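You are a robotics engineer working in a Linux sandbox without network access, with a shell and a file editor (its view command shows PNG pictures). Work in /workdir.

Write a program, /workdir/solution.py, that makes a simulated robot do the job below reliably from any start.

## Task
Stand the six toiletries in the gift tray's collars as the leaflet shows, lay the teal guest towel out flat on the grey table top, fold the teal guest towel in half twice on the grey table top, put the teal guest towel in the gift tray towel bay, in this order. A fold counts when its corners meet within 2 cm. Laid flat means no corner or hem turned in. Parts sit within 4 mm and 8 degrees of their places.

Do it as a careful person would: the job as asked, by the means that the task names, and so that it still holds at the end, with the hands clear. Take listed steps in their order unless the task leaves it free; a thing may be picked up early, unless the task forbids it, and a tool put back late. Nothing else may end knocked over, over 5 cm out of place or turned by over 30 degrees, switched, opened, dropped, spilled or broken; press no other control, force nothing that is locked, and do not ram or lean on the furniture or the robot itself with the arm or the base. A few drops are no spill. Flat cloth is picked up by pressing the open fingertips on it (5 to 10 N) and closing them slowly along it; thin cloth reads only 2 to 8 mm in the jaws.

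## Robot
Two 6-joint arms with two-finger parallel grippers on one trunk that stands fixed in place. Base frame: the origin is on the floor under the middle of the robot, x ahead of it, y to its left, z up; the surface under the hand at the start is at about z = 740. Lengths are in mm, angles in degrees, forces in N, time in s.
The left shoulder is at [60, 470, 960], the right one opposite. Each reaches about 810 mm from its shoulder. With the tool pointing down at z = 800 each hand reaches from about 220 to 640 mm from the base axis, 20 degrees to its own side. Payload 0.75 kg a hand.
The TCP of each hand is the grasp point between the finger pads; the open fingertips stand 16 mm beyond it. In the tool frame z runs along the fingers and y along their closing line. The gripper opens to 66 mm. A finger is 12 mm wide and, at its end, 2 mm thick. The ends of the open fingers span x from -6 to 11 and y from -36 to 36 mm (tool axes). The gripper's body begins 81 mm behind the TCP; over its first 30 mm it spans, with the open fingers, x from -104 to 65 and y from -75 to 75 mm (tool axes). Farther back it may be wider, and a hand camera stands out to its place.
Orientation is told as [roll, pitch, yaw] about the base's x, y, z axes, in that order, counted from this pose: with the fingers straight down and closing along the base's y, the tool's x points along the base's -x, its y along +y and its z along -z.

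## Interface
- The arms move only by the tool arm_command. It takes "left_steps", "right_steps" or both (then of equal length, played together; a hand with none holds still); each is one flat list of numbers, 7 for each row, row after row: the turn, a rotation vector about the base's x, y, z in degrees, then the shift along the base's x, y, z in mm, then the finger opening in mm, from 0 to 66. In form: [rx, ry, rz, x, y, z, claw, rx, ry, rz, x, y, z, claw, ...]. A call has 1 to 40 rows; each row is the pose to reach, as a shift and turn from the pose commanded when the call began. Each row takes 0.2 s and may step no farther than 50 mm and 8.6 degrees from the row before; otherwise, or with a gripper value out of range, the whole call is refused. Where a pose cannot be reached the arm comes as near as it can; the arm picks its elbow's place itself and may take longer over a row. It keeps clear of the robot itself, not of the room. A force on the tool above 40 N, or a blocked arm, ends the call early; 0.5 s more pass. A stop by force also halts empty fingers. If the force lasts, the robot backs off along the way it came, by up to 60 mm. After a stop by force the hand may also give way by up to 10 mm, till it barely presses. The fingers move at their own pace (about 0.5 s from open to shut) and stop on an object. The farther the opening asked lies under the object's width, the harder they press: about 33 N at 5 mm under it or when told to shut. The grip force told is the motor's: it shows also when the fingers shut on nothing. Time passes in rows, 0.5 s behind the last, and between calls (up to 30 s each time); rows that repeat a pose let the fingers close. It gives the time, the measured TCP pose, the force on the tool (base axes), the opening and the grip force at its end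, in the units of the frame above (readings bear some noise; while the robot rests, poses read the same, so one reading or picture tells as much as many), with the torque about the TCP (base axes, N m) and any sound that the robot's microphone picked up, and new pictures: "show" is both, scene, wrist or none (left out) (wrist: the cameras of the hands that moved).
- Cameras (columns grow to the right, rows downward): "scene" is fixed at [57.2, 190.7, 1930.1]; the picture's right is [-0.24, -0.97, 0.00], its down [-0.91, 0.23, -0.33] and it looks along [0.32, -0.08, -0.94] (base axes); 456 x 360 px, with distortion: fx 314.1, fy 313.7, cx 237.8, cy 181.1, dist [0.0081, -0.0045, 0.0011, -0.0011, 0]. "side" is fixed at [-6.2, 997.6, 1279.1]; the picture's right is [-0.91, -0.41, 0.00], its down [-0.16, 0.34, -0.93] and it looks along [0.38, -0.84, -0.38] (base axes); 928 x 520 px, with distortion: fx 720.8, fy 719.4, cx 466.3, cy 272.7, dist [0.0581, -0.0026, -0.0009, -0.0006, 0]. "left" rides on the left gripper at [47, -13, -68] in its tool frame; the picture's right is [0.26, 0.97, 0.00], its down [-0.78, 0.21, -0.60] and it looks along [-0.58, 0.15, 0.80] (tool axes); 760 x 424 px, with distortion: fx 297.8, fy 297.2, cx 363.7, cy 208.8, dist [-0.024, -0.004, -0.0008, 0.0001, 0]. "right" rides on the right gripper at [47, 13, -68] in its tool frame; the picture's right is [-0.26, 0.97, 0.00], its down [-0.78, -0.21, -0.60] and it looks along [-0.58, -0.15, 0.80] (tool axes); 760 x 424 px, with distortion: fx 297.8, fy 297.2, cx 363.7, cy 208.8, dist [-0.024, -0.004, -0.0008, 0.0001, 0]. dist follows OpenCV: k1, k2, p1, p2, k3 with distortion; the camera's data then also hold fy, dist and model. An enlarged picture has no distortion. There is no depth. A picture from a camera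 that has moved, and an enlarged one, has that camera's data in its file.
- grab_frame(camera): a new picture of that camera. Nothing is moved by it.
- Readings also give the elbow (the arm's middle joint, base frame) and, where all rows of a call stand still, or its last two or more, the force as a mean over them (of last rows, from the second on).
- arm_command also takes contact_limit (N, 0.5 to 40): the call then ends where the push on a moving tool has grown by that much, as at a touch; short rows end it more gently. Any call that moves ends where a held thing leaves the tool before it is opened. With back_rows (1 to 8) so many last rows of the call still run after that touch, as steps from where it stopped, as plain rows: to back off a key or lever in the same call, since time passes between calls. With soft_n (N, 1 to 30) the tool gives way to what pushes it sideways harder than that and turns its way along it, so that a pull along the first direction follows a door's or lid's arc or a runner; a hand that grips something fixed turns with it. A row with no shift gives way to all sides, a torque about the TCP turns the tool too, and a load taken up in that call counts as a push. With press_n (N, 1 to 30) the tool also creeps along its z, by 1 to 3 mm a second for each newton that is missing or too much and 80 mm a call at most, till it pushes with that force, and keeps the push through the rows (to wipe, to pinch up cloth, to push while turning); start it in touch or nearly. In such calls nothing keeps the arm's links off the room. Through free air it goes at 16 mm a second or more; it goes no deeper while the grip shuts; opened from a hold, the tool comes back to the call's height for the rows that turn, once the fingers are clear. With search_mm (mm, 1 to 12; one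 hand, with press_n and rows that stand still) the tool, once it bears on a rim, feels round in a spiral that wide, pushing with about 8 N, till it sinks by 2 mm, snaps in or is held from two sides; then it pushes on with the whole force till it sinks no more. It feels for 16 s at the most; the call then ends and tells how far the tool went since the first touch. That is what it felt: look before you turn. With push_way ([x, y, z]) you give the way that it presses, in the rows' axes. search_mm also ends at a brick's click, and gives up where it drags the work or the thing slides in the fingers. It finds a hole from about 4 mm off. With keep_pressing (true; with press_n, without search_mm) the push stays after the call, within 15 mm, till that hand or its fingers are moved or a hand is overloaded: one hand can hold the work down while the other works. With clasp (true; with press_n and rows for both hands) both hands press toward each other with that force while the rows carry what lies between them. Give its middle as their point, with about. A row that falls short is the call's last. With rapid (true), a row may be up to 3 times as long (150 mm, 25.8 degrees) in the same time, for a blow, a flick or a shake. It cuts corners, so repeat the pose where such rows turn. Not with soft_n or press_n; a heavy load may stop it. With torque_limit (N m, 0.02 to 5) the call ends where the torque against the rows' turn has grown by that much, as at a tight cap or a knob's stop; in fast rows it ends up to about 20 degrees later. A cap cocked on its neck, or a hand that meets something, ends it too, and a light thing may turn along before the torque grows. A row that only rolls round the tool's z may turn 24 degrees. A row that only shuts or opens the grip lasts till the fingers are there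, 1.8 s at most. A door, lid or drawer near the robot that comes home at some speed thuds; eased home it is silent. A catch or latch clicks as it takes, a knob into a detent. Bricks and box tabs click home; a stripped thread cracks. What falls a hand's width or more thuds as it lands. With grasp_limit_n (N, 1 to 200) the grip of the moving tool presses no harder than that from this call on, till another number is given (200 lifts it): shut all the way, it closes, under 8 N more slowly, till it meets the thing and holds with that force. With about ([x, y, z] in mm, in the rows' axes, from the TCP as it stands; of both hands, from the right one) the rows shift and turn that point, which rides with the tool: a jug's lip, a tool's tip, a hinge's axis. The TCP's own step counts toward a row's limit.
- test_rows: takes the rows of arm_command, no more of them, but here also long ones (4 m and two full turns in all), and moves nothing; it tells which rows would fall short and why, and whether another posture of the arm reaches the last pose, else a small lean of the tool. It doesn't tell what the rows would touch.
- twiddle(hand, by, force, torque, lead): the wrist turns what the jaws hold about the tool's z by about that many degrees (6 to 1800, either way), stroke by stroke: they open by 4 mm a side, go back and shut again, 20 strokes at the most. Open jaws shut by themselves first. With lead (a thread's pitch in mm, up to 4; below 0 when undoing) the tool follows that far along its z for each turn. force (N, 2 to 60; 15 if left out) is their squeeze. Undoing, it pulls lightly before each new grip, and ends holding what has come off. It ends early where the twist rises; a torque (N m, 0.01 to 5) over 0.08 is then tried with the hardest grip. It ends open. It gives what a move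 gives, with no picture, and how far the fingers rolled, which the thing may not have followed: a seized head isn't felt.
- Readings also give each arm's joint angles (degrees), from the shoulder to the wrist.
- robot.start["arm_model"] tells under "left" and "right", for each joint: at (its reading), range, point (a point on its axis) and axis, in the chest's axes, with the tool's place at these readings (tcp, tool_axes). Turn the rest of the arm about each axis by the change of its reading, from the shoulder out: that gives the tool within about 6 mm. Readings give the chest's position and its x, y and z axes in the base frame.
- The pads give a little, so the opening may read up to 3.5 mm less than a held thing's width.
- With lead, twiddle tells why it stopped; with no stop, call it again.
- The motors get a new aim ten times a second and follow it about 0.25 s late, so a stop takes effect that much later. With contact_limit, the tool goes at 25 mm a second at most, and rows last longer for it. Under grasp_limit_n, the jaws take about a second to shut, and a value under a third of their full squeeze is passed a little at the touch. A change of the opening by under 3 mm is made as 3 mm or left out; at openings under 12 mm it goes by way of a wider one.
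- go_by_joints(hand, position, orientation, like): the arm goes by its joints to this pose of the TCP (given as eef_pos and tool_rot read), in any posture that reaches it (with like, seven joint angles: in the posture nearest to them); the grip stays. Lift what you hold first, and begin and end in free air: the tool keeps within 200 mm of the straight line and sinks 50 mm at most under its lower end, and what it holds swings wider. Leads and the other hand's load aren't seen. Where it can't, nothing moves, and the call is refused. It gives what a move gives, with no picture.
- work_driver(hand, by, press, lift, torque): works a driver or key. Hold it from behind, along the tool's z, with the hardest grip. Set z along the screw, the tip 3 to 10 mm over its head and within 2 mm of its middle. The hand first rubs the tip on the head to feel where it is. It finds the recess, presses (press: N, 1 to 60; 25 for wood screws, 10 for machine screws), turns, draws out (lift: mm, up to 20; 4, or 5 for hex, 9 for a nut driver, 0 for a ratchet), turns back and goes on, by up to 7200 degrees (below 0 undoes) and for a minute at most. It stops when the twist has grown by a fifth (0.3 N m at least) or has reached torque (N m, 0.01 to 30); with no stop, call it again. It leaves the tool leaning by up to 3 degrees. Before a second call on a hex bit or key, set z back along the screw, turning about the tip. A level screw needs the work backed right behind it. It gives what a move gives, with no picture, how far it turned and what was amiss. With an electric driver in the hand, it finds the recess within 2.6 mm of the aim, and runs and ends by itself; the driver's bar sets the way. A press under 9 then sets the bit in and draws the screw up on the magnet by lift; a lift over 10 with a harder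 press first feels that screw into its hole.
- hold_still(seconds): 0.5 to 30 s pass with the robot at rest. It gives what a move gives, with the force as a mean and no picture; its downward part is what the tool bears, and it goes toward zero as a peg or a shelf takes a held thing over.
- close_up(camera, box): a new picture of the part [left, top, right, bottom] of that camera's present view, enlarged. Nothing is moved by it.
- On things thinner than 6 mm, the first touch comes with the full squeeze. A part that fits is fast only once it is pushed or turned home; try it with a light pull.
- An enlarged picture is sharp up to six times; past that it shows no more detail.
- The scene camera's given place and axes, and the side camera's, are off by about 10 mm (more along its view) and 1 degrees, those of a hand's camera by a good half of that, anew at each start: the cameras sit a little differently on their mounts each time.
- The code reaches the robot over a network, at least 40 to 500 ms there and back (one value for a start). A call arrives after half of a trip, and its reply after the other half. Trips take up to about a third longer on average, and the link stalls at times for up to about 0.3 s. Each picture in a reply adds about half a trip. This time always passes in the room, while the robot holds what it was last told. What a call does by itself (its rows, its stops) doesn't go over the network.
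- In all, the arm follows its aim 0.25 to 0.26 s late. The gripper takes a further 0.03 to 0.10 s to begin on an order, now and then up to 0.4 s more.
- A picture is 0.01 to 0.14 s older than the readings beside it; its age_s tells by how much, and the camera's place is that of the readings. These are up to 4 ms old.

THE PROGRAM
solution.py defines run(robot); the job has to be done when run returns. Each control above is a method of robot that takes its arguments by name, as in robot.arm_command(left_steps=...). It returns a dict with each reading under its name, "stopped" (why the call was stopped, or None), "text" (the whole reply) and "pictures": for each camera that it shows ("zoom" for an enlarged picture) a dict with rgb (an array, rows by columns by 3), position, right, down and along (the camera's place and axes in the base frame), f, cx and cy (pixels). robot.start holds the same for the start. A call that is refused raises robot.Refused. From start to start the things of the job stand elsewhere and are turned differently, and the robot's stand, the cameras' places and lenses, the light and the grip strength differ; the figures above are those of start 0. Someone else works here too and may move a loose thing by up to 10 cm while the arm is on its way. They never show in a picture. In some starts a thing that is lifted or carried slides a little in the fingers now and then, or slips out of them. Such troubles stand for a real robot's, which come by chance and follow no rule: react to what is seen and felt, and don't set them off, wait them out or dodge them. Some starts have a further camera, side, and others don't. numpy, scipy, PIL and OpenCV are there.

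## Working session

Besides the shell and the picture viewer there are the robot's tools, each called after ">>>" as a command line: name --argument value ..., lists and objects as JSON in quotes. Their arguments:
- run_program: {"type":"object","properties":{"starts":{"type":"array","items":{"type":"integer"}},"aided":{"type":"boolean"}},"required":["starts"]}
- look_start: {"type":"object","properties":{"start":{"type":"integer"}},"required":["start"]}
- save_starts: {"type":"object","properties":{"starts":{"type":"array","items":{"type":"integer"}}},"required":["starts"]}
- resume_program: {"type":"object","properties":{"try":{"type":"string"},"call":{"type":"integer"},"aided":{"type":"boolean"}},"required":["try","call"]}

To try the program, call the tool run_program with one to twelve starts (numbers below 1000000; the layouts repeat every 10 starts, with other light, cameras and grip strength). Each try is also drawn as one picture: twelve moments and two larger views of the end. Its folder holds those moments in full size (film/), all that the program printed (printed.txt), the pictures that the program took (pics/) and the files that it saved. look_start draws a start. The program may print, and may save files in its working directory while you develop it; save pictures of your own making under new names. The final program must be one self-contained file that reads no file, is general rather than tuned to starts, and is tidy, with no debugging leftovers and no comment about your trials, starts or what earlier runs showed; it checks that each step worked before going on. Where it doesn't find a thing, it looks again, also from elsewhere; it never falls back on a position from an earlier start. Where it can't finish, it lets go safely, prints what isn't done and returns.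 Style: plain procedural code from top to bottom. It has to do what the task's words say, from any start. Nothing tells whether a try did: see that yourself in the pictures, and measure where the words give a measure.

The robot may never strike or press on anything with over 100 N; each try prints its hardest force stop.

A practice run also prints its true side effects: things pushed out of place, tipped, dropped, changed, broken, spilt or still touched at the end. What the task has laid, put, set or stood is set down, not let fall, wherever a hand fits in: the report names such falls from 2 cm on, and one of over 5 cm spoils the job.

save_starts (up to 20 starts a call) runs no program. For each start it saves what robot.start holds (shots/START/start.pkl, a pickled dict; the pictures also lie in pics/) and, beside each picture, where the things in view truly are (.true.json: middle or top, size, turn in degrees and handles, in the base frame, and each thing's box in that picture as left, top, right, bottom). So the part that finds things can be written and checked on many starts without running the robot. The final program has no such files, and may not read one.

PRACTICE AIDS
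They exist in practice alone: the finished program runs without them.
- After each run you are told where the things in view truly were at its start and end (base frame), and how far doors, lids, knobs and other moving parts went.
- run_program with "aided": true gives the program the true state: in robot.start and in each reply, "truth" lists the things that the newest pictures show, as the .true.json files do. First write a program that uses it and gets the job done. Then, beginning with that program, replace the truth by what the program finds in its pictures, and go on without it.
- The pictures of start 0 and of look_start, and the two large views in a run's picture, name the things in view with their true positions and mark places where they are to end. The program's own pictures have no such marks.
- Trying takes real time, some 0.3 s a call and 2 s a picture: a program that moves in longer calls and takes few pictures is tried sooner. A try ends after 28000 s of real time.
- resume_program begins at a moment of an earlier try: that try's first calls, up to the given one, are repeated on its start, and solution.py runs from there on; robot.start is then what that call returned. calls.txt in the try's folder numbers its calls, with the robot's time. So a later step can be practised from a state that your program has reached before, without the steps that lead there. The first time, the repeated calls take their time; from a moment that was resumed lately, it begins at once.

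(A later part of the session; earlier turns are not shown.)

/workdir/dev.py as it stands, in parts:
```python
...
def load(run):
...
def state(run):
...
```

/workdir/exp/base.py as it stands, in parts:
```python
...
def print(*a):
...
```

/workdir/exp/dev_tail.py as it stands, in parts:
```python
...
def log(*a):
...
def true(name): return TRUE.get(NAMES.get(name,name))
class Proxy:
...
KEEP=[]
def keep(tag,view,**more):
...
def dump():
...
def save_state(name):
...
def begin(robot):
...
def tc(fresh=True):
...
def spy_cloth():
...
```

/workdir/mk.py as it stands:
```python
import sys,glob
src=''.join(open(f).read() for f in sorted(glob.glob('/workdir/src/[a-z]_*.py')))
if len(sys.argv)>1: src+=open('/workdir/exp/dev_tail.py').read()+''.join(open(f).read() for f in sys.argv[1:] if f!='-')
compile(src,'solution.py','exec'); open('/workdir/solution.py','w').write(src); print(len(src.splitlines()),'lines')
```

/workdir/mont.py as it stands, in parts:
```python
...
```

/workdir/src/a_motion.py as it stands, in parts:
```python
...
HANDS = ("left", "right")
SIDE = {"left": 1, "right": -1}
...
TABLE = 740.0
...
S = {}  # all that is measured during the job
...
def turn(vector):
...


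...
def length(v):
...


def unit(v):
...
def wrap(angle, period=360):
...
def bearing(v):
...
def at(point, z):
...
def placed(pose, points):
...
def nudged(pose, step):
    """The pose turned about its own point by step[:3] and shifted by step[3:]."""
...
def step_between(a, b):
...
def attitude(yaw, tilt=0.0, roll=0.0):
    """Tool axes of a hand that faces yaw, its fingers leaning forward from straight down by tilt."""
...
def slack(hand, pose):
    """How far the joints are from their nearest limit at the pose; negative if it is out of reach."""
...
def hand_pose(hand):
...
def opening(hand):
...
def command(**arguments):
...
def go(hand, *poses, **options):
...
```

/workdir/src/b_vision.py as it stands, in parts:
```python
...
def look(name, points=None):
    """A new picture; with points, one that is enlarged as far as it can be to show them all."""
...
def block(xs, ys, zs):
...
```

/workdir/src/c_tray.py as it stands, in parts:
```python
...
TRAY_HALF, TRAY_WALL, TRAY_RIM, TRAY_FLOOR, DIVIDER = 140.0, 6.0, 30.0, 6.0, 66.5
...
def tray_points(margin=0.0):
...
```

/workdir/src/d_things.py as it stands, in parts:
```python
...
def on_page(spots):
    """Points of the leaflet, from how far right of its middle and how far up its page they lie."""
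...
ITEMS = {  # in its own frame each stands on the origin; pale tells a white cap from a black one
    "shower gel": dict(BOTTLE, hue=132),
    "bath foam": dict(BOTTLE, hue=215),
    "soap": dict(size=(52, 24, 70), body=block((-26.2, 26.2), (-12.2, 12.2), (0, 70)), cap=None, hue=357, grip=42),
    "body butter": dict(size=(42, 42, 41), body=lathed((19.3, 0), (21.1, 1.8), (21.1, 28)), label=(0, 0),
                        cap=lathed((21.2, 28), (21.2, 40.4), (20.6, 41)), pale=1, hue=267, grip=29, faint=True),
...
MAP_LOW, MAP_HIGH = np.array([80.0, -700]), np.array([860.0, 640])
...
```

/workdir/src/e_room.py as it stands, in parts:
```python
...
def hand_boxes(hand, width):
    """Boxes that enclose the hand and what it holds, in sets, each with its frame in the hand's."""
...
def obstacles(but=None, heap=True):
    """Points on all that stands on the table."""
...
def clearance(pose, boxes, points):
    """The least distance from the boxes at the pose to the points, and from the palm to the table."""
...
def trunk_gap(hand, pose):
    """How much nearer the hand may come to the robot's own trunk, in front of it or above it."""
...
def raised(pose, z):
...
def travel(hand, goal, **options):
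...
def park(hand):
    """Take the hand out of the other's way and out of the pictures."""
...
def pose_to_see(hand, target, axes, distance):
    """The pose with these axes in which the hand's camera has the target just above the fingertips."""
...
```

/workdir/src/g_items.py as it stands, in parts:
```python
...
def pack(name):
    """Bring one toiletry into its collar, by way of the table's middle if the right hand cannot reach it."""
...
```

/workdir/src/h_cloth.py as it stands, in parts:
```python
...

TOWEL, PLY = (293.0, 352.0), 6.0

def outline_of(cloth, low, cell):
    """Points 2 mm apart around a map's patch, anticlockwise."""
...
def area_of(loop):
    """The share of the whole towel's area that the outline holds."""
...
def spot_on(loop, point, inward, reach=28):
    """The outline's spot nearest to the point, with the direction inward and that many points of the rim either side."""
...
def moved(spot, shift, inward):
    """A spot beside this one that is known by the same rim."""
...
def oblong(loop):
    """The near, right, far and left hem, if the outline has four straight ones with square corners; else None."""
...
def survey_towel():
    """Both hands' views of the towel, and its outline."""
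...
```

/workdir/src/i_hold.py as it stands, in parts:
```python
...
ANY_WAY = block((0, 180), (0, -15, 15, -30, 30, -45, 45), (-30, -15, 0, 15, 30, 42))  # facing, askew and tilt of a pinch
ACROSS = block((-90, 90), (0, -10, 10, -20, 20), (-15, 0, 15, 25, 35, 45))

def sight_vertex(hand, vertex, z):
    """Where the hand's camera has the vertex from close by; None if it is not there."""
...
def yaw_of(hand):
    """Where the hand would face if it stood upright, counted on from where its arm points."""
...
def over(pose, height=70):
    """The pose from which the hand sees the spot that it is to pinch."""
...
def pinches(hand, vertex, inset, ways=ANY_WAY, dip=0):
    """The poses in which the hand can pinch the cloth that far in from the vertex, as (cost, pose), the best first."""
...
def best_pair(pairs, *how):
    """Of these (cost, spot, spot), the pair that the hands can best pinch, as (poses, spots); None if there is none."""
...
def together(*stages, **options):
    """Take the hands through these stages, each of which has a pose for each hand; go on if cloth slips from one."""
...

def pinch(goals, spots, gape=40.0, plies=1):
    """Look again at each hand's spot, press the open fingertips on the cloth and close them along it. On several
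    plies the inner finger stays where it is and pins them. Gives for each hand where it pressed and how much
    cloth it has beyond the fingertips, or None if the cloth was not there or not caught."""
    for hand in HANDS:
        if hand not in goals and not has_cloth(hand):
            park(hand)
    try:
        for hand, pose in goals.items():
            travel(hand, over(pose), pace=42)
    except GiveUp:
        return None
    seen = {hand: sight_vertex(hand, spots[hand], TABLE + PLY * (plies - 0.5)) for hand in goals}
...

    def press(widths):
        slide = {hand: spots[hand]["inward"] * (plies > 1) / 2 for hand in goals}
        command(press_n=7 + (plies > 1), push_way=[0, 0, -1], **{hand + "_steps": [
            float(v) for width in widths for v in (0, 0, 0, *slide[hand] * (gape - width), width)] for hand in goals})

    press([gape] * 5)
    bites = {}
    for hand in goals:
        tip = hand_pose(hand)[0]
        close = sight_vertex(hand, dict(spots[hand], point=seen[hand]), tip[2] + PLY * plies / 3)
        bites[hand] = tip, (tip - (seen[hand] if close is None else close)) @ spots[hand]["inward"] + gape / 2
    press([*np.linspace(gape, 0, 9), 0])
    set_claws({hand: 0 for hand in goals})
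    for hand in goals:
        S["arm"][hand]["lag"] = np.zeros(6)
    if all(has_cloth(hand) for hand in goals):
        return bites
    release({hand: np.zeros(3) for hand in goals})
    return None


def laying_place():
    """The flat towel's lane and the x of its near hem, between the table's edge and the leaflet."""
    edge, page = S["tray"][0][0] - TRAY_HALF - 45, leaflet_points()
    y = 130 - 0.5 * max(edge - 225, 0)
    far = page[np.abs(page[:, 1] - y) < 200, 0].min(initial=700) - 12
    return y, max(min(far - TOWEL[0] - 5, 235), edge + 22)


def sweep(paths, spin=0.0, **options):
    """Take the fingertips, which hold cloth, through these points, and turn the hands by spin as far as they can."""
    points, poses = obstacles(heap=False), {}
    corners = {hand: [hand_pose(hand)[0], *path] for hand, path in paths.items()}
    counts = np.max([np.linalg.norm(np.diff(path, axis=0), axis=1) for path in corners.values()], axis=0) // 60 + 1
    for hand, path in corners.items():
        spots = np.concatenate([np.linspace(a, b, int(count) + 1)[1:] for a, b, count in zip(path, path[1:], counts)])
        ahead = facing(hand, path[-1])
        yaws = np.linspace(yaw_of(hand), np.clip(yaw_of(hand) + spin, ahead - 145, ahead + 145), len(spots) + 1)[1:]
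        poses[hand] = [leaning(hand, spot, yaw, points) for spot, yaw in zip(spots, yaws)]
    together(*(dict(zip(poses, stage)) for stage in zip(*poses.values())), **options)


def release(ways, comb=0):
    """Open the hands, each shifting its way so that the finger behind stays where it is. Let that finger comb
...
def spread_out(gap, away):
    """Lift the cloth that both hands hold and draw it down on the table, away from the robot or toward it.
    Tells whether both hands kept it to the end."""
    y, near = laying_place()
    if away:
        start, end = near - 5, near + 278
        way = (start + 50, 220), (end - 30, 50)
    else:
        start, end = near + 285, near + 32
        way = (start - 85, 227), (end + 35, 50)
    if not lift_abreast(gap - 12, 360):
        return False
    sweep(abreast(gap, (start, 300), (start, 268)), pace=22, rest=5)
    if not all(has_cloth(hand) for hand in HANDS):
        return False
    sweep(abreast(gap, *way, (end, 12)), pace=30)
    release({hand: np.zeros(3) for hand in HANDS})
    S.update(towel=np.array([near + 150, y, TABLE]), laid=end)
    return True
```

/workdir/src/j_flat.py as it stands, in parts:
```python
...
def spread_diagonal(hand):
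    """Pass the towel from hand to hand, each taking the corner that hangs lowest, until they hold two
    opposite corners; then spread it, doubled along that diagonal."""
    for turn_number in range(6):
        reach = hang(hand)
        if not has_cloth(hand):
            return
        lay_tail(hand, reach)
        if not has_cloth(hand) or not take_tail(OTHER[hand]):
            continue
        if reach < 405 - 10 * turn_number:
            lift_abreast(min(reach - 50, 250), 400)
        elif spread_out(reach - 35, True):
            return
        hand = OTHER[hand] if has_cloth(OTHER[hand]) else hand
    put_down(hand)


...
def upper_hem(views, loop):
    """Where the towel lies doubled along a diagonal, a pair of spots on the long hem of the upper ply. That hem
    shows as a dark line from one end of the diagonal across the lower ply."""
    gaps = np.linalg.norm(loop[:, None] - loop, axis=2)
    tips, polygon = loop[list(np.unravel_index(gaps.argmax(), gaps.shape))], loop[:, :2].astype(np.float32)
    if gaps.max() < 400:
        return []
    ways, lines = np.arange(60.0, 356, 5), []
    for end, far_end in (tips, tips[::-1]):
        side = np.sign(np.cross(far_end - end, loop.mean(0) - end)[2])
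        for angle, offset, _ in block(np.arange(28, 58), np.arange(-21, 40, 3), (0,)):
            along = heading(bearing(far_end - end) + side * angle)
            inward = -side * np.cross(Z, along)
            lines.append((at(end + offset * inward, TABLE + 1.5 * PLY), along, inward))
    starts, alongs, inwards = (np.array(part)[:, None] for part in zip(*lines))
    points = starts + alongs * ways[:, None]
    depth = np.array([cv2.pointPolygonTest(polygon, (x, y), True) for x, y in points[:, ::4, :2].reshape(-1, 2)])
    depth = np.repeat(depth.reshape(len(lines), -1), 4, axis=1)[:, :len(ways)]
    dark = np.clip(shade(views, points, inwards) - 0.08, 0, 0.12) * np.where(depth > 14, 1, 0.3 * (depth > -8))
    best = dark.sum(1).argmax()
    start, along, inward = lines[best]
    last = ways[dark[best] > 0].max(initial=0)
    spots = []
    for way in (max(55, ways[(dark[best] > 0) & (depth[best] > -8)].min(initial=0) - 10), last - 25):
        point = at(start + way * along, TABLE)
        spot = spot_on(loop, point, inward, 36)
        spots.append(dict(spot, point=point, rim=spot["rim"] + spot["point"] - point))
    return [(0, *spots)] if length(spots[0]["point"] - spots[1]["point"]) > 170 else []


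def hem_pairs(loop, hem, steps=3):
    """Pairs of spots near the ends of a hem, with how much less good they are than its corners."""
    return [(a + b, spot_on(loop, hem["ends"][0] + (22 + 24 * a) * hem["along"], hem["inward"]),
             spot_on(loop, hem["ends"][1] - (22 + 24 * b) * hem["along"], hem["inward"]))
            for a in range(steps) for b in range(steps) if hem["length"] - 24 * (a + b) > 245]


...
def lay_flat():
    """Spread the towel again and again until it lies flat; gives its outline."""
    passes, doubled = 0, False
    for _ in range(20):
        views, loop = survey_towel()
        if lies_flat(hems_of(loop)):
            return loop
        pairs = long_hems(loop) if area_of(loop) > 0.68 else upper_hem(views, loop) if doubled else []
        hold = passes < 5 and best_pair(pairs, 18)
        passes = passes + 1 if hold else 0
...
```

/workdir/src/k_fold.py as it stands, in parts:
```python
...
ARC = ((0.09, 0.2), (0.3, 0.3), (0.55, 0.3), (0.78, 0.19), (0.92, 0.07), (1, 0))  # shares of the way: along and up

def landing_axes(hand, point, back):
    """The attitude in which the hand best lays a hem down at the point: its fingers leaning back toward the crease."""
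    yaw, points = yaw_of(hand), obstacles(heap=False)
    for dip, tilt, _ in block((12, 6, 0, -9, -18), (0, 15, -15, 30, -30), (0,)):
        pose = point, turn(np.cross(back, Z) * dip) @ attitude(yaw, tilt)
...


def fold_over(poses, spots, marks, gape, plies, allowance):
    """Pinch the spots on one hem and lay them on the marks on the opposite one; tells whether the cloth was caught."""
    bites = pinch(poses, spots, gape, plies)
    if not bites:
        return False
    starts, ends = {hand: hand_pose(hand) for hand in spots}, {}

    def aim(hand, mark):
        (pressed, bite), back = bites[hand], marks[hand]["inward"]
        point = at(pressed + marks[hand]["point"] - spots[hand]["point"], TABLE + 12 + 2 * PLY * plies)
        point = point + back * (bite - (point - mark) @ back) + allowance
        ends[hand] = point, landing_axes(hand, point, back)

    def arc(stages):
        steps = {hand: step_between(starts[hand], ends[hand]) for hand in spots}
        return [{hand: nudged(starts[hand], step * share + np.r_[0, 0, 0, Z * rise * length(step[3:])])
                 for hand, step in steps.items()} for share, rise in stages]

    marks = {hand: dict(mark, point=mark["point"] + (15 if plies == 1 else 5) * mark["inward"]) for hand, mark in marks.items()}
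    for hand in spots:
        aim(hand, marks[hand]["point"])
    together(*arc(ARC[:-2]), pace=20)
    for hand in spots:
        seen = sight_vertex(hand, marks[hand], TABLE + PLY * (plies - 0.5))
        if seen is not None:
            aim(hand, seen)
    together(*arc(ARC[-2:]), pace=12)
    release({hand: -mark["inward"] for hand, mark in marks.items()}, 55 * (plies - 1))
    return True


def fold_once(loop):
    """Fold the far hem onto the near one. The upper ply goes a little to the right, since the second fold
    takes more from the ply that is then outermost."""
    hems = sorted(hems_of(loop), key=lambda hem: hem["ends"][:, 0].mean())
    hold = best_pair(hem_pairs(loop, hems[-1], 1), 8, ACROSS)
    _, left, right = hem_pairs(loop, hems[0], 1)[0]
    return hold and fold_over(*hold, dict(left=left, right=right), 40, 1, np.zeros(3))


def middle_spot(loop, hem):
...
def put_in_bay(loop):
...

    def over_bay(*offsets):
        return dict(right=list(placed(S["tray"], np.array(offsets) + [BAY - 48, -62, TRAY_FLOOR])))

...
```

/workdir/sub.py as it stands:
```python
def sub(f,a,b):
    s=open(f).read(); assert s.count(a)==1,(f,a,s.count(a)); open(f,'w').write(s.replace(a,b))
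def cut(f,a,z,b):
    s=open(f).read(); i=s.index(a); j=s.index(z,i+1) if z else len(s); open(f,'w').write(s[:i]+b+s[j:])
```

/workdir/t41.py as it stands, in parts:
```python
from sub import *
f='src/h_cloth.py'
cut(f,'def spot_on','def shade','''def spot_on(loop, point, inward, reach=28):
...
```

```bash
cd /workdir && cat > /tmp/ed1.py <<'EOF'
from sub import *
sub('src/h_cloth.py','TOWEL, PLY = (293.0, 352.0), 6.0','TOWEL, PLY = (292.0, 351.0), 6.0')
# pinch
sub('src/i_hold.py','''def pinch(goals, spots, gape=40.0, plies=1):
    """Look again at each hand's spot, press the open fingertips on the cloth and close them along it. On several
    plies the inner finger stays where it is and pins them. Gives for each hand where it pressed and how much
    cloth it has beyond the fingertips, or None if the cloth was not there or not caught."""
''','''def along_jaws(hand, way):
    """The part of a level direction that lies along the fingers' closing line."""
    line = unit(hand_pose(hand)[1][:, 1] * [1, 1, 0])
    return line * (line @ unit(way * [1, 1, 0]))


def pinch(goals, spots, gape=40.0, plies=1):
    """Look again at each hand's spot, press the open fingertips on the cloth and close them along it. On several
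    plies, and toward another hand, the inner finger stays where it is and pins the cloth. Gives for each hand
    how far from its spot it pressed, or None if the cloth was not there or not caught."""
''')
cut('src/i_hold.py','''    def press(widths):''','''    press([*np.linspace(gape, 0, 9), 0])''','''    middle = np.mean([point for point, _ in goals.values()], axis=0)
    slides = {hand: spots[hand]["inward"] if plies > 1 else along_jaws(hand, middle - goals[hand][0]) for hand in goals}

    def press(widths):
        command(press_n=7 + (plies > 1), push_way=[0, 0, -1], **{hand + "_steps": [
            float(v) for width in widths for v in (0, 0, 0, *slides[hand] * (gape - width) / 2, width)] for hand in goals})

    press([gape] * 5)
    offsets = {}
    for hand in goals:
        tip = hand_pose(hand)[0]
        close = sight_vertex(hand, dict(spots[hand], point=seen[hand]), tip[2] + PLY * plies / 3)
        offsets[hand] = tip - (seen[hand] if close is None else close)
''')
sub('src/i_hold.py','''        return bites
    release({hand: np.zeros(3) for hand in goals})''','''        return offsets
    release({hand: -slide for hand, slide in slides.items()})''')
sub('src/i_hold.py','''    release({hand: np.zeros(3) for hand in HANDS})
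    S.update''','''    release({hand: along_jaws(hand, SIDE[hand] * Y) for hand in HANDS})
    S.update''')
# flat
sub('src/j_flat.py','spread_out(reach - 35, True)','spread_out(min(reach - 45, 390), True)')
sub('src/j_flat.py','''        spot = spot_on(loop, point, inward, 36)
        spots.append(dict(spot, point=point, rim=spot["rim"] + spot["point"] - point))
''','''        spot = spot_on(loop, point, inward, 36)
        spots.append(moved(spot, point - spot["point"], inward))
''')
cut('src/j_flat.py','def hem_pairs(','        pairs = long_hems(loop)','''def hem_pairs(loop, hem):
    """Pairs of spots near the ends of a hem, with how much less good they are than its corners."""
    first, last = (end["point"] for end in hem["ends"])
    return [(a + b, spot_on(loop, first + (29 + 24 * a) * hem["along"], hem["inward"]),
             spot_on(loop, last - (29 + 24 * b) * hem["along"], hem["inward"]))
            for a in range(3) for b in range(3) if hem["length"] - 24 * (a + b) > 255]


def long_hems(loop):
    """Pairs of spots on the long hems that run across; the hem that was held last is the likeliest to be turned in."""
    return [(cost + abs(TOWEL[1] - hem["length"]) / 15 + hem["bulge"] / 8 + 2 * (abs(hem["middle"][0] - S["laid"]) < 80), a, b)
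            for hem in hems_of(loop) for cost, a, b in hem_pairs(loop, hem)
            if abs(hem["along"][1]) > 0.5 and np.ptp(loop @ hem["along"]) > TOWEL[1] - 28]


def by_corners(hem):
    """The two spots of a hem by which it is folded."""
    return [moved(end, sign * 26 * hem["along"], hem["inward"]) for end, sign in zip(hem["ends"], (1, -1))]


def far_hold(hems):
    return best_pair([(0, *by_corners(hems[2]))], 8, ACROSS)


def lies_flat(hems):
    """Whether these four hems are those of the whole towel, lying as the folds need it."""
    y, near = laying_place()
    corners = np.array([hem["ends"][0]["point"] for hem in hems])
    return (all(abs(hem["length"] - size) < 16 and hem["bulge"] < 12 for hem, size in zip(hems, TOWEL[::-1] * 2))
            and hems[0]["inward"][0] > 0.97 and corners[:, 0].min() > near - 22 and abs(corners[:, 1].mean() - y) < 45
            and far_hold(hems))


def lay_flat():
    """Spread the towel again and again until it lies flat; gives its hems."""
    passes, doubled = 0, False
    for _ in range(20):
        views, loop = survey_towel()
        hems = oblong(loop)
        if hems and lies_flat(hems):
            return hems
''')
cut('src/k_fold.py','def fold_over(','    def over_bay(','''def fold_over(poses, spots, marks, gape, plies, allowance):
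    """Pinch the spots on one hem and lay them on the marks on the opposite one; tells whether the cloth was caught."""
    offsets = pinch(poses, spots, gape, plies)
    if not offsets:
        return False
    starts, ends = {hand: hand_pose(hand) for hand in spots}, {}

    def aim(hand, mark):
        inward, back = spots[hand]["inward"], marks[hand]["inward"]
        bite, aside = offsets[hand] @ inward + gape / 2, offsets[hand] @ np.cross(inward, Z)
        point = at(mark + bite * back - aside * np.cross(back, Z) + allowance, TABLE + 12 + 2 * PLY * plies)
        ends[hand] = point, landing_axes(hand, point, back)

    def arc(stages):
        steps = {hand: step_between(starts[hand], ends[hand]) for hand in spots}
        return [{hand: nudged(starts[hand], step * share + np.r_[0, 0, 0, Z * rise * length(step[3:])])
                 for hand, step in steps.items()} for share, rise in stages]

    marks = {hand: dict(mark, point=mark["point"] + (15 if plies == 1 else 5) * mark["inward"]) for hand, mark in marks.items()}
    for hand in spots:
        aim(hand, marks[hand]["point"])
    together(*arc(ARC[:-2]), pace=20)
    for hand in spots:
        seen = sight_vertex(hand, marks[hand], TABLE + PLY * (plies - 0.5))
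        if seen is not None:
            aim(hand, seen)
    together(*arc(ARC[-2:]), pace=12)
    release({hand: -mark["inward"] for hand, mark in marks.items()}, 55 * (plies - 1))
    return True


ALLOW = [np.zeros(3), 3 * X - 11 * Y]


def fold_once(hems):
    """Fold the far hem onto the near one."""
    return fold_over(*far_hold(hems), dict(zip(HANDS, by_corners(hems[0]))), 40, 1, ALLOW[0])


def fold_again(loop, hems):
    """Fold the left end onto the right one. A deep bite stiffens the hem, so that its corners turn over with it."""
    _, right, _, left = hems
    spot = spot_on(loop, left["ends"][1]["point"] - 70 * left["along"], left["inward"], 50)
    mark = spot_on(loop, right["ends"][0]["point"] + 70 * right["along"], right["inward"], 50)
    options = pinches("left", spot, 22, ACROSS, 12)
    return options and fold_over(dict(left=options[0][1]), dict(left=spot), dict(left=mark), 60, 2, ALLOW[1])


def put_in_bay(hems):
    """Take the folded towel by its four corners and draw it down into the bay; tells whether it was caught."""
    end = hems[1]
    spot = moved(end["ends"][0], 23 * end["along"], turn(Z * -20) @ end["inward"])
    options = pinches("right", spot, 18, ACROSS, 25) or pinches("right", spot, 18, ACROSS, 18)
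    if not options or not pinch(dict(right=options[0][1]), dict(right=spot), 54, 4):
        return False

''')
EOF
PYTHONPATH=. python3 /tmp/ed1.py && python3 mk.py && cat an1.py t43.py sv2.py sv3.py
```

```text
2126 lines
import re,sys,numpy as np
np.set_printoptions(linewidth=200,suppress=True,precision=0)
vec=lambda s:np.array([float(v) for v in s.split()])
for run in sys.argv[2:]:
    L=open(f'runs/{run}/log.txt').read().splitlines()
    for i,l in enumerate(L):
        if l.startswith('SHOW'): last=l
        if l.startswith('===== fold '+sys.argv[1]):
            seg=[]
            for m in L[i+1:]:
                if m.startswith('====='): break
                seg.append(m)
                if m.startswith('SHOW'): break
            if not seg or not seg[-1].startswith('SHOW'): continue
            g=lambda x:np.array(eval(re.search(r'\[\[.*?\]\]',x).group(0)))
            A,B=g(last),g(seg[-1]); land=[m for m in seg if m.startswith('   landed')][0]; LC=g(land); hp=eval(land.split('[[')[0][10:])
            for n,h in enumerate(('left','right')[:len(hp)]):
                ss=[re.findall(r'\[([^\]]*)\]',m) for m in seg if m.startswith('   sight '+h)]
                if any(len(x)<3 for x in ss): print(run[-1],h,'None sight',[len(x) for x in ss]); continue
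                (sp,seen,t0),(_,close,t1),(mk,mseen,t2)=[[vec(v) for v in x] for x in ss]
                pr=[vec(re.search(h[0]+r' n=\d+ \[([^\]]*)\]',m).group(1)) for m in seg if 'press<' in m or 'set_claws' in m]
                u=np.linalg.norm(A-t0,axis=1).argmin(); w=np.linalg.norm(LC[:,:2]-t2[:2]-0,axis=1); w[u]=999; w=w.argmin(); H=np.array(hp[n][0])
                print(run[-1],h[0],'err',(B[u]-B[w])[:2],'| seen-t',(seen-t0)[:2],'close-t',(close-t1)[:2],'mark-t',(mseen-t2)[:2],'| press-t',(pr[0]-t1)[:2],'shut-press',(pr[-1]-pr[0])[:2],'land-t',(H-LC[w])[:2],'held-hand',(LC[u]-H),'low mv',(LC[w]-t2)[:2],(B[w]-LC[w])[:2])
exec(open('dev.py').read())
for run in [f'048_start{i}' for i in range(10)]+['050_start8']:
    K,s=pickle.load(open(f'runs/{run}/keep.pkl','rb')); S.update(s); M=[k for k in K if 'map' in k]
    for j,k in enumerate(M):
        C=k['C']; d=np.linalg.norm(C[:,None,:2]-C[:,:2],axis=2); a=area_of(k['loop'])
        if a>0.93:
            H=oblong(k['loop']); sides=[round(d[i,(i+1)%4]) for i in range(4)]
            if H:
                P=np.array([h['ends'][0]['point'] for h in H]); e=[(p-C[np.linalg.norm(C-p,axis=1).argmin()])[:2].round().astype(int).tolist() for p in P]
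                print(run[-1],j,round(a,2),sides,C[:,2].max(),[(round(h['length']),round(h['bulge'])) for h in H],e)
            else: print(run[-1],j,round(a,2),sides,C[:,2].max(),'no',[(round(v['angle']),v['square']) for v in vertices(k['loop'])])
import sys; exec(open('dev.py').read())
# sv2.py COLS WIDTH run:from:to,...   maps only, repeats skipped
ims=[]
for spec in sys.argv[3].split(','):
    run,a,b=(spec.split(':')+['0','99'])[:3] if ':' in spec else (spec,0,99)
    K,s=pickle.load(open(f'runs/{run}/keep.pkl','rb')); S.update(s); M=[k for k in K if 'map' in k]
    for j,k in list(enumerate(M))[int(a):int(b)]:
        if j+1<len(M) and np.abs(M[j+1]['C']-k['C']).max()<4 and 'hold' not in k: continue
        m=np.where(k['map'][0].any(2,keepdims=True),k['map'][0],k['map'][-1])
        im=np.ascontiguousarray(m[::-1,::-1,::-1]); px=lambda p:(int(im.shape[1]-1-(p[1]+330)/1.5),int(im.shape[0]-1-(p[0]-130)/1.5))
        im=np.clip(im*1.35,0,255).astype(np.uint8)
        for p in k['loop'][::2]: cv2.circle(im,px(p),0,(0,255,255),-1)
        for i,c in enumerate(k['C']): cv2.circle(im,px(c),3,(0,0,255),-1); cv2.putText(im,str(i),(px(c)[0]+4,px(c)[1]+5),0,.7,(0,0,255),2)
        for p,c in zip(k.get('hold',[]),k.get('who','LR')): cv2.putText(im,c,(px(p)[0]-8,px(p)[1]+8),0,.8,(255,255,255),2)
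        cv2.putText(im,f"{run[-1]}:{j} #{k['n']}",(5,24),0,.8,(0,255,255),2); ims.append(im)
mont(ims,'v/a.png',int(sys.argv[1]),int(sys.argv[2]))
import sys,re; exec(open('dev.py').read())
ims=[]
for run in sys.argv[3].split(','):
    K,s=pickle.load(open(f'runs/{run}/keep.pkl','rb')); S.update(s)
    for k in K:
        if k.get('shot') and re.search(sys.argv[4],k['tag']):
            im=np.ascontiguousarray(k['u8'][...,::-1]); t=k['truth']['teal guest towel']
            g=im[tint(k['u8'].astype(np.float32),TEAL,2.0)>0.05]; im=np.clip(im*(150/np.percentile(g[:,1],70)),0,255).astype(np.uint8)
            cv2.putText(im,f"{run[-1]} {k['tag']} {k['name']} {k['n']}",(5,28),0,.9,(0,255,255),2); ims.append(im)
mont(ims[int(sys.argv[5]):int(sys.argv[6])],'v/a.png',int(sys.argv[1]),int(sys.argv[2])); print(len(ims))
```

```bash
cd /workdir && cat > exp/e7.py <<'EOF'
def spreads():
    C=tc(False)[:,:2]; d=np.linalg.norm(C[:,None]-C,axis=2); return d
def shots_at(tag,hand,c,**more):
    s=SIDE[hand]
    for name,ax in (('top',attitude(-20*s,-26)),('end',attitude(-90*s,15)),('diag',attitude(-50*s,5))):
        p=pose_to_see(hand,c+np.array([10,-10*s,0]),ax,170)
        if slack(hand,p)<2 or trunk_gap(hand,p)<0 or clearance(p,hand_boxes(None,66),obstacles())<10: log('skip',name); continue
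        try: travel(hand,p,pace=40)
        except GiveUp: continue
        keep(tag+name,look(hand,c+block((-30,65),(-65*s,30*s),(0,))),corner=c,shot=True,**more)
    go(hand,raised(hand_pose(hand),900),pace=40)
def corner_shots(tag,hems,hands):
    for hand in hands:
        shots_at(tag,hand,hems[0]['ends'][0 if hand=='left' else 1]['point']+10*Z,hems=hems)
        if hand=='left': park(hand)
def spy_folds():
    G=globals(); pn,rl=pinch,release
    def pinch_(*a):
        r=pn(*a); log('   bites',r and [b[:2] for b in r.values()],[opening(h) for h in a[0]],'PINCH',len(a[0]),a[2:],bool(r),sys._getframe(1).f_code.co_name); return r
    def release_(w,*a):
        if sys._getframe(1).f_code.co_name in('fold_over','put_in_bay'): log('   landed',[(hand_pose(h)[0].round().tolist(),opening(h)) for h in w],tc().round().astype(int).tolist())
        rl(w,*a)
    G['pinch'],G['release']=pinch_,release_
def towel_trial(limit):
    rng=np.random.default_rng(int(S['tray'][0][1]**2)%1000)
    for cycle in range(12):
        t0=time.time(); n0=S['robot'].n
        log('===== flatten'); hems=lay_flat(); C=tc(False); dump()
        order=[np.linalg.norm(C-h['ends'][0]['point'],axis=1).argmin() for h in hems]
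        log('RES0',S['robot'].n-n0,round(time.time()-t0),true('towel').get('lies_open'),C[order].round().astype(int).tolist())
        ALLOW[0]=rng.choice([0,-7])*Y; ALLOW[1]=3*X-(11+ALLOW[0][1]/2)*Y
        log('===== fold 1')
        if not fold_once(hems): continue
        loop=survey_towel()[1]; hems=oblong(loop); C=tc(False)[order,:2]; KEEP[-1].update(tag='F1',order=order)
        log('RES1',ALLOW[0][1],C[3]-C[0],C[2]-C[1],hems and [round(h['length']) for h in hems])
        if not hems or area_of(loop)>0.6: continue
        corner_shots('f1',hems,HANDS)
        log('===== fold 2')
        if not fold_again(loop,hems): continue
        loop=survey_towel()[1]; hems=oblong(loop); C=tc(False)[order,:2]; KEEP[-1].update(tag='F2',order=order)
        log('RES2',spreads().max().round(),C[2]-C[1],C[3]-C[1],C[0]-C[1],hems and [round(h['length']) for h in hems])
        if not hems or area_of(loop)>0.35: continue
        corner_shots('f2',hems,['right'])
        if time.time()-S['robot'].t0>limit or cycle>8:
            log('===== bay'); r=put_in_bay(hems); C=tc()[order,:2]
            log('RES3',r,spreads().max().round(),C[2]-C[1],C[3]-C[1],C[0]-C[1],true('towel')['centre'],true('tray')['centre'])
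            if r:
                mark('bay'); shots_at('bay','right',tc(False).mean(0),tray=S['tray'])
                travel('right',pose_to_see('right',placed(S['tray'],-35*X),attitude(0,-20),330),pace=40); keep('bayall',look('right',tray_points()),tray=S['tray']); park('right'); return
        if time.time()-S['robot'].t0>limit+900: return
def run(robot):
    robot=Proxy(robot)
    try:
        begin(robot); S['towel']=at(S['heap'].mean(0),TABLE); S['dice']=np.random.default_rng(0)
        for n in ITEMS:
            log('=====',n); pack(n)
        S['heap']=np.empty((0,3)); spy_cloth(); spy_folds()
        towel_trial(3600)
    except Exception: log(traceback.format_exc()); print('failed')
    log('END',robot.n); dump(); save_state('state.pkl')
EOF
python3 mk.py exp/e7.py && cat > t44.py <<'EOF'
exec(open('dev.py').read())
# offline: feasibility of both folds on an ideal flat towel in every layout
for i in range(10):
    K,s=pickle.load(open(f'runs/048_start{i}/keep.pkl','rb')); S.update(s); state(f'048_start{i}'); S['heap']=np.empty((0,3))
    other_hand=lambda hand: np.empty((0,3))
    y,near=laying_place(); res=[]
    for dx,dy in ((0,0),(15,25),(15,-25),(-15,0),(30,0)):
        def rect(x0,x1,y0,y1):
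            m=np.zeros((400,700),bool); m[int((x0-80)/2):int((x1-80)/2),int((y0+700)/2):int((y1+700)/2)]=True; return outline_of(m,MAP_LOW,2.0)
        loop=rect(near+dx,near+dx+292,y+dy-176,y+dy+176); H=oblong(loop); h=far_hold(H)
        loop=rect(near+dx+10,near+dx+160,y+dy-176,y+dy+176); _,right,_,left=oblong(loop)
        spot=spot_on(loop,left['ends'][1]['point']-70*left['along'],left['inward'],50)
        res.append((bool(lies_flat(H)),h and [round(np.degrees(np.arccos(-p[1][2,2]))) for p in h[0].values()],len(pinches('left',spot,22,ACROSS,12))))
    print(i,round(y),round(near),res)
EOF
python3 t44.py; df -h /workdir | tail -1; du -sh runs
```

```text
2307 lines
0 130 235 [(True, [0, 35], 13), (True, [0, 35], 11), (True, [0, 25], 16), (True, [0, 25], 13), (True, [0, 35], 14)]
1 130 239 [(True, [0, 25], 11), (True, [0, 35], 11), (False, None, 13), (True, [0, 25], 11), (False, None, 13)]
2 130 235 [(True, [0, 35], 11), (True, [0, 35], 11), (True, [0, 35], 13), (True, [0, 25], 11), (True, [0, 35], 11)]
3 130 235 [(True, [0, 35], 15), (True, [0, 35], 14), (True, [0, 25], 20), (True, [0, 25], 14), (True, [0, 35], 17)]
4 130 235 [(True, [0, 25], 11), (False, None, 11), (False, None, 13), (True, [0, 25], 11), (False, None, 11)]
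5 130 219 [(True, [0, 25], 12), (False, None, 11), (False, None, 13), (True, [0, 25], 10), (False, None, 13)]
6 101 305 [(False, None, 20), (False, None, 19), (False, None, 29), (False, None, 20), (False, None, 23)]
7 129 248 [(True, [0, 35], 13), (True, [0, 45], 11), (True, [0, 35], 15), (True, [0, 35], 12), (True, [0, 35], 14)]
8 130 235 [(True, [0, 35], 13), (True, [0, 35], 11), (True, [0, 35], 14), (True, [0, 25], 12), (True, [0, 35], 13)]
9 128 251 [(True, [0, 35], 13), (True, [0, 45], 11), (True, [0, 35], 15), (True, [0, 35], 12), (True, [0, 35], 14)]
/dev/vda        252G  9.1G   73G  12% /
7.6G	runs
```

```bash
cd /workdir && cat > t45.py <<'EOF'
exec(open('dev.py').read())
for i in (1,4,5,6):
    state(f'048_start{i}'); S['heap']=np.empty((0,3))
    y,near=laying_place(); print('L',i,y,near,'leaflet',S['leaflet'][0],round(bearing(S['leaflet'][1][:,0])),'tray',S['tray'][0],'ends',placed(S['leaflet'],on_page([[-210,0],[210,0]]))[:,:2].round().tolist())
    for dx,dy in ((0,0),(15,25),(15,-25)):
      for hand in HANDS:
        pt=np.array([near+dx+292-8,y+dy+SIDE[hand]*150,TABLE+6]); rows=[]
        for about,askew,tilt in ACROSS:
            pose=pt,attitude(180+about+askew,tilt)
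            spare=min(slack(hand,pose),slack(hand,over(pose))); room=min(clearance(h,hand_boxes(None,66),obstacles(heap=False)) for h in (pose,over(pose)))
            rows.append((min(spare-4,room-5),about,askew,tilt,round(spare),round(room)))
        print('  ',dx,dy,hand,pt[:2].round(),[tuple(int(v) for v in r[1:]) for r in sorted(rows)[::-1][:3]])
EOF
python3 t45.py
```

```text
L 1 130.0 238.85052833960532 leaflet [625.   5. 740.] -8 tray [ 401.85 -261.09  739.86] ends [[654.0, 213.0], [596.0, -203.0]]
   0 0 left [523. 280.] [(-90, 10, -15, 26, 73), (90, 10, 15, 26, 55), (90, 10, 25, 25, 40)]
   0 0 right [523. -20.] [(-90, -20, 25, 6, 8), (-90, -10, 25, 4, 10), (-90, 0, 25, 0, 9)]
   15 25 left [538. 305.] [(90, 20, 15, 26, 55), (-90, 20, -15, 25, 73), (90, 10, 25, 25, 40)]
   15 25 right [538.   5.] [(-90, -20, 35, 5, 8), (-90, -10, 35, 1, 9), (-90, -10, 45, 4, 0)]
   15 -25 left [538. 255.] [(-90, 20, -15, 24, 73), (90, 20, 15, 24, 55), (90, 10, 25, 23, 40)]
   15 -25 right [538. -45.] [(-90, -20, 15, -1, 11), (-90, 10, 45, -1, 0), (-90, 0, 45, 5, 0)]
L 4 130.0 235 leaflet [ 555. -205.  740.] -2 tray [ 367.92 -414.42  740.22] ends [[562.0, 5.0], [548.0, -415.0]]
   0 0 left [519. 280.] [(-90, 20, -15, 27, 73), (90, 20, 15, 27, 55), (90, 10, 25, 26, 40)]
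   0 0 right [519. -20.] [(-90, -20, 25, 7, 8), (-90, -20, 35, 11, 7), (-90, -20, 45, 11, 7)]
   15 25 left [534. 305.] [(-90, 20, -15, 26, 73), (90, 20, 25, 26, 40), (90, 20, 15, 25, 55)]
   15 25 right [534.   5.] [(-90, -20, 45, 8, 1), (-90, -20, 35, 5, 1), (-90, 0, 45, -1, 0)]
   15 -25 left [534. 255.] [(90, 20, 25, 24, 40), (-90, 20, -15, 23, 73), (90, 20, 15, 23, 55)]
   15 -25 right [534. -45.] [(-90, 10, 45, 0, 0), (-90, 10, 35, 0, 0), (-90, 0, 45, 6, 0)]
L 5 130.0 219.04902271379274 leaflet [ 550. -100.  740.] 6 tray [ 373.38 -308.01  740.1 ] ends [[528.0, 109.0], [572.0, -309.0]]
   0 0 left [503. 280.] [(90, 10, 15, 28, 55), (-90, 10, -15, 28, 73), (-90, 0, -15, 27, 73)]
   0 0 right [503. -20.] [(-90, -20, 35, 14, 7), (-90, -20, 25, 11, 7), (-90, -20, 15, 4, 5)]
   15 25 left [518. 305.] [(90, 10, 25, 27, 40), (-90, 10, -15, 27, 73), (90, 10, 15, 27, 55)]
   15 25 right [518.   5.] [(-90, 0, 45, 4, 0), (-90, 0, 35, 2, 0), (-90, -10, 45, 8, 0)]
   15 -25 left [518. 255.] [(-90, 20, -15, 26, 73), (90, 20, 15, 26, 54), (90, 10, 25, 26, 40)]
   15 -25 right [518. -45.] [(-90, -20, 35, 15, 4), (-90, -20, 25, 12, 3), (90, -20, -15, 6, 1)]
L 6 100.98036363901366 305.0392727219727 leaflet [715. -40. 740.] 2 tray [ 468.04 -314.32  741.53] ends [[708.0, 170.0], [722.0, -250.0]]
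   0 0 left [589. 251.] [(90, 20, 35, 18, 24), (90, 20, 25, 17, 40), (-90, 20, -15, 15, 73)]
   0 0 right [589. -49.] [(-90, -20, 35, 2, 2), (-90, -10, 45, 0, 0), (-90, -20, 45, 5, 0)]
   15 25 left [604. 276.] [(90, 20, 35, 16, 24), (90, 20, 25, 15, 40), (-90, 20, -15, 13, 73)]
   15 25 right [604. -24.] [(-90, -20, 45, -2, 0), (-90, -20, 35, -10, 24), (-90, -10, 45, -10, 0)]
   15 -25 left [604. 226.] [(90, 20, 35, 14, 24), (90, 20, 25, 13, 40), (90, 10, 35, 11, 24)]
   15 -25 right [604. -74.] [(-90, -10, 45, 0, 0), (-90, -20, 45, 5, 0), (-90, -20, 35, 2, 0)]
```

```bash
cd /workdir && cat > t45.py <<'EOF'
exec(open('dev.py').read())
W=block((-90,),(0,-10,-20,-30,-40),(15,25,30,35,40))
for i in (0,1,3,4,5,6,7,8):
    state(f'048_start{i}'); S['heap']=np.empty((0,3)); P=obstacles(heap=False)
    y0,near=laying_place(); edge=S['tray'][0][0]-185; print('L',i,round(y0),round(near),'edge',round(edge))
    for near in sorted({max(212,edge+18),max(212,edge+18)+18}):
      out=[]
      for y in (70,100,130,160,190):
        hand='right'; pt=np.array([near+292-8,y-150,TABLE+6]); rows=[]
        for about,askew,tilt in W:
            pose=pt,attitude(180+about+askew,tilt)
            spare=min(slack(hand,pose),slack(hand,over(pose))); room=min(clearance(h,hand_boxes(None,66),P) for h in (pose,over(pose)))
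            rows.append((min(spare-4,room-5,8)-abs(askew)/100,askew,tilt,round(spare),round(room)))
        out.append((y,tuple(int(v) for v in sorted(rows)[-1][1:])))
      print('  ',round(near),out)
EOF
python3 t45.py
```

```text
L 0 130 235 edge 167
   212 [(70, (0, 40, 15, 16)), (100, (0, 40, 13, 16)), (130, (-10, 40, 13, 16)), (160, (-20, 35, 11, 24)), (190, (-40, 35, 9, 24))]
   230 [(70, (-10, 40, 16, 16)), (100, (-10, 40, 13, 16)), (130, (-20, 35, 12, 24)), (160, (-30, 35, 10, 24)), (190, (-30, 40, 6, 16))]
L 1 130 239 edge 217
   235 [(70, (0, 40, 12, 0)), (100, (-10, 15, 4, 2)), (130, (-20, 25, 7, 7)), (160, (-40, 30, 8, 10)), (190, (-30, 40, 6, 8))]
   253 [(70, (0, 40, 9, 0)), (100, (-30, 15, 2, 4)), (130, (-30, 25, 5, 8)), (160, (-30, 35, 6, 6)), (190, (-40, 40, 4, 16))]
L 3 130 235 edge 178
   212 [(70, (-10, 15, 13, 28)), (100, (0, 30, 12, 19)), (130, (-10, 40, 13, 16)), (160, (-20, 35, 11, 24)), (190, (-40, 35, 9, 24))]
   230 [(70, (-30, 15, 12, 27)), (100, (-10, 30, 12, 24)), (130, (-20, 35, 12, 24)), (160, (-30, 35, 10, 24)), (190, (-30, 40, 7, 16))]
L 4 130 235 edge 183
   212 [(70, (0, 30, 15, 14)), (100, (0, 30, 12, 13)), (130, (-10, 40, 13, 16)), (160, (-20, 40, 11, 16)), (190, (-40, 35, 8, 24))]
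   230 [(70, (-40, 25, 17, 14)), (100, (-30, 30, 15, 14)), (130, (-40, 30, 13, 16)), (160, (-40, 35, 10, 18)), (190, (-30, 40, 7, 16))]
L 5 130 219 edge 188
   212 [(70, (0, 15, 12, 14)), (100, (-20, 25, 16, 15)), (130, (-30, 30, 15, 14)), (160, (-40, 30, 12, 14)), (190, (-40, 35, 9, 15))]
   230 [(70, (-10, 15, 11, 5)), (100, (-40, 25, 15, 8)), (130, (-40, 25, 11, 6)), (160, (-40, 35, 11, 4)), (190, (-30, 40, 8, 4))]
L 6 101 305 edge 283
   301 [(70, (-10, 40, 4, 0)), (100, (-30, 30, 3, 5)), (130, (-40, 40, 6, 16)), (160, (-40, 40, 1, 16)), (190, (-40, 40, -7, 16))]
   319 [(70, (-30, 25, 0, 1)), (100, (-40, 30, 1, 4)), (130, (-40, 40, 2, 8)), (160, (-40, 40, -4, 16)), (190, (0, 25, -14, 40))]
L 7 129 248 edge 226
   244 [(70, (-10, 35, 14, 19)), (100, (-20, 40, 13, 16)), (130, (-20, 40, 11, 16)), (160, (-40, 35, 9, 24)), (190, (-40, 40, 6, 16))]
   262 [(70, (-20, 35, 14, 20)), (100, (-40, 30, 12, 32)), (130, (-40, 35, 10, 24)), (160, (-30, 40, 7, 16)), (190, (-40, 40, 3, 16))]
L 8 130 235 edge 185
   212 [(70, (0, 40, 15, 16)), (100, (0, 40, 13, 16)), (130, (-10, 40, 13, 16)), (160, (-20, 40, 12, 16)), (190, (-40, 35, 8, 24))]
   230 [(70, (0, 40, 13, 16)), (100, (-10, 40, 13, 16)), (130, (-20, 40, 13, 16)), (160, (-40, 35, 10, 24)), (190, (-30, 40, 7, 16))]
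```

```bash
cd /workdir && cat > /tmp/ed2.py <<'EOF'
from sub import *
import re
sub('src/i_hold.py','ACROSS = block((-90, 90), (0, -10, 10, -20, 20), (-15, 0, 15, 25, 35, 45))','ACROSS = block((-90, 90), np.arange(-40, 41, 10), (-15, 0, 15, 25, 33, 40))')
sub('src/i_hold.py','''how far from its spot it pressed, or None''','''how far from its spot that finger pressed, or None''')
sub('src/i_hold.py','''        offsets[hand] = tip - (seen[hand] if close is None else close)
''','''        offsets[hand] = tip + gape / 2 * unit(along_jaws(hand, spots[hand]["inward"])) - (seen[hand] if close is None else close)
''')
cut('src/i_hold.py','def laying_place():','def sweep(','''def choose_place():
    """Settle the flat towel's lane and the x of its near hem, so that the right hand can best reach its far hem."""
    places = []
    for y, near, _ in block(np.arange(100, 161, 15), np.maximum((230, 221, 212), S["table edge"] + 12), (0,)):
        spots = [dict(point=np.array([near + TOWEL[0] + farther, y + aside - 150, TABLE]), inward=-X)
                 for farther, aside in ((-8, 0), (0, 0), (10, -8), (10, 8))]
        costs = [min([cost for cost, _ in pinches("right", spot, 8, ACROSS)] + [15]) for spot in spots]
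        places.append((np.mean(costs) - near / 10 - y / 40, y, near))
    S["place"] = min(places)[1:]


''')
for f in ('src/i_hold.py','src/j_flat.py'):
    s=open(f).read().replace('laying_place()','S["place"]'); open(f,'w').write(s)
sub('src/k_fold.py','''def landing_axes(hand, point, back):
    """The attitude in which the hand best lays a hem down at the point: its fingers leaning back toward the crease."""
    yaw, points = yaw_of(hand), obstacles(heap=False)
''','''def landing_axes(hand, point, yaw, back):
    """The attitude in which the hand best lays a hem down at the point: its fingers leaning back toward the crease."""
    points = obstacles(heap=False)
''')
sub('src/k_fold.py','''    starts, ends = {hand: hand_pose(hand) for hand in spots}, {}
''','''    starts, yaws, ends = {hand: hand_pose(hand) for hand in spots}, {hand: yaw_of(hand) for hand in spots}, {}
''')
cut('src/k_fold.py','''        inward, back = spots''','''    def arc(''','''        back, crease = marks[hand]["inward"], unit(marks[hand]["inward"] - spots[hand]["inward"])
        reflected = offsets[hand] - 2 * crease * (offsets[hand] @ crease)
        point = at(mark + reflected + allowance, TABLE + 12 + 2 * PLY * plies)
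        yaw = yaws[hand] + 2 * wrap(bearing(crease) + 90 - yaws[hand], 180)
        ends[hand] = point, landing_axes(hand, point, yaw, back)

''')
sub('src/k_fold.py','release({hand: -mark["inward"] for hand, mark in marks.items()}','release({hand: -unit(along_jaws(hand, mark["inward"])) for hand, mark in marks.items()}')
sub('exp/e7.py',"        for n in ITEMS:","        S['table edge']=S['tray'][0][0]-TRAY_HALF-45\n        for n in ITEMS:")
sub('exp/e7.py',"spy_cloth(); spy_folds()","park('left'); choose_place(); log('PLACE',S['place']); spy_cloth(); spy_folds()")
sub('t44.py','y,near=laying_place()',"S['table edge']=S['tray'][0][0]-185; t=time.time(); choose_place(); y,near=S['place']; print(round(time.time()-t,1),end=' ')")
sub('t44.py','((0,0),(15,25),(15,-25),(-15,0),(30,0))','((0,0),(8,10),(8,-10),(-15,0),(20,0))')
sub('t44.py',"[round(np.degrees(np.arccos(-p[1][2,2]))) for p in h[0].values()]","[(round(bearing(-p[1][:,0])),round(np.degrees(np.arccos(-p[1][2,2])))) for p in h[0].values()][1]")
EOF
PYTHONPATH=. python3 /tmp/ed2.py && python3 mk.py exp/e7.py && python3 t44.py
```

```text
2312 lines
2.2 0 145 230 [(True, (70, 33), 30), (True, (70, 33), 29), (True, (70, 33), 32), (True, (80, 33), 22), (True, (60, 33), 35)]
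2.4 1 160 229 [(True, (60, 25), 29), (True, (70, 33), 29), (True, (60, 25), 29), (True, (70, 25), 13), (True, (70, 33), 32)]
2.3 2 100 230 [(True, (90, 25), 30), (True, (70, 25), 31), (True, (90, 25), 33), (True, (90, 25), 24), (True, (80, 33), 36)]
2.4 3 100 230 [(True, (90, 25), 37), (True, (80, 25), 39), (True, (90, 25), 42), (True, (90, 25), 32), (True, (70, 25), 44)]
2.1 4 160 230 [(True, (60, 33), 31), (True, (50, 33), 32), (True, (50, 33), 32), (True, (70, 33), 23), (False, None, 34)]
2.5 5 115 212 [(True, (90, 25), 23), (True, (80, 25), 27), (True, (90, 25), 29), (True, (90, 15), 21), (True, (50, 25), 32)]
1.3 6 130 295 [(True, (50, 40), 47), (True, (50, 40), 51), (True, (50, 40), 50), (True, (60, 33), 43), (False, None, 53)]
2.0 7 115 238 [(True, (80, 33), 32), (True, (70, 33), 33), (True, (80, 33), 36), (True, (90, 25), 29), (True, (70, 33), 38)]
2.0 8 100 230 [(True, (90, 25), 33), (True, (70, 25), 32), (True, (90, 25), 36), (True, (90, 25), 25), (True, (80, 33), 36)]
1.9 9 130 241 [(True, (70, 33), 32), (True, (70, 33), 32), (True, (70, 33), 35), (True, (80, 33), 27), (True, (60, 33), 39)]
```

```bash
cd /workdir && cat > /tmp/ed3.py <<'EOF'
from sub import *
sub('src/i_hold.py','np.mean(costs) - near / 10 - y / 40','np.mean(costs) - near / 15')
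s=open('src/k_fold.py').read()
s=s.replace('back, crease = marks','back, across = marks').replace('2 * crease * (offsets[hand] @ crease)','2 * across * (offsets[hand] @ across)').replace('bearing(crease)','bearing(across)')
open('src/k_fold.py','w').write(s)
EOF
PYTHONPATH=. python3 /tmp/ed3.py && python3 mk.py exp/e7.py && python3 t44.py | cut -c1-60; python3 -m pyflakes solution.py 2>&1 | head
```

```text
2312 lines
2.3 0 100 230 [(True, (90, 25), 35), (True, (80, 25), 32), (
2.5 1 145 230 [(True, (70, 25), 28), (True, (60, 25), 30), (
2.3 2 100 230 [(True, (90, 25), 30), (True, (70, 25), 31), (
2.5 3 100 230 [(True, (90, 25), 37), (True, (80, 25), 39), (
2.3 4 100 212 [(True, (90, 25), 25), (True, (80, 25), 29), (
2.8 5 100 212 [(True, (90, 15), 25), (True, (80, 25), 29), (
1.3 6 115 295 [(True, (50, 33), 49), (True, (50, 40), 50), (
2.0 7 100 238 [(True, (80, 25), 34), (True, (80, 33), 36), (
2.3 8 100 230 [(True, (90, 25), 33), (True, (70, 25), 32), (
1.9 9 100 241 [(True, (80, 25), 34), (True, (80, 33), 36), (
python3.13: No module named pyflakes
```

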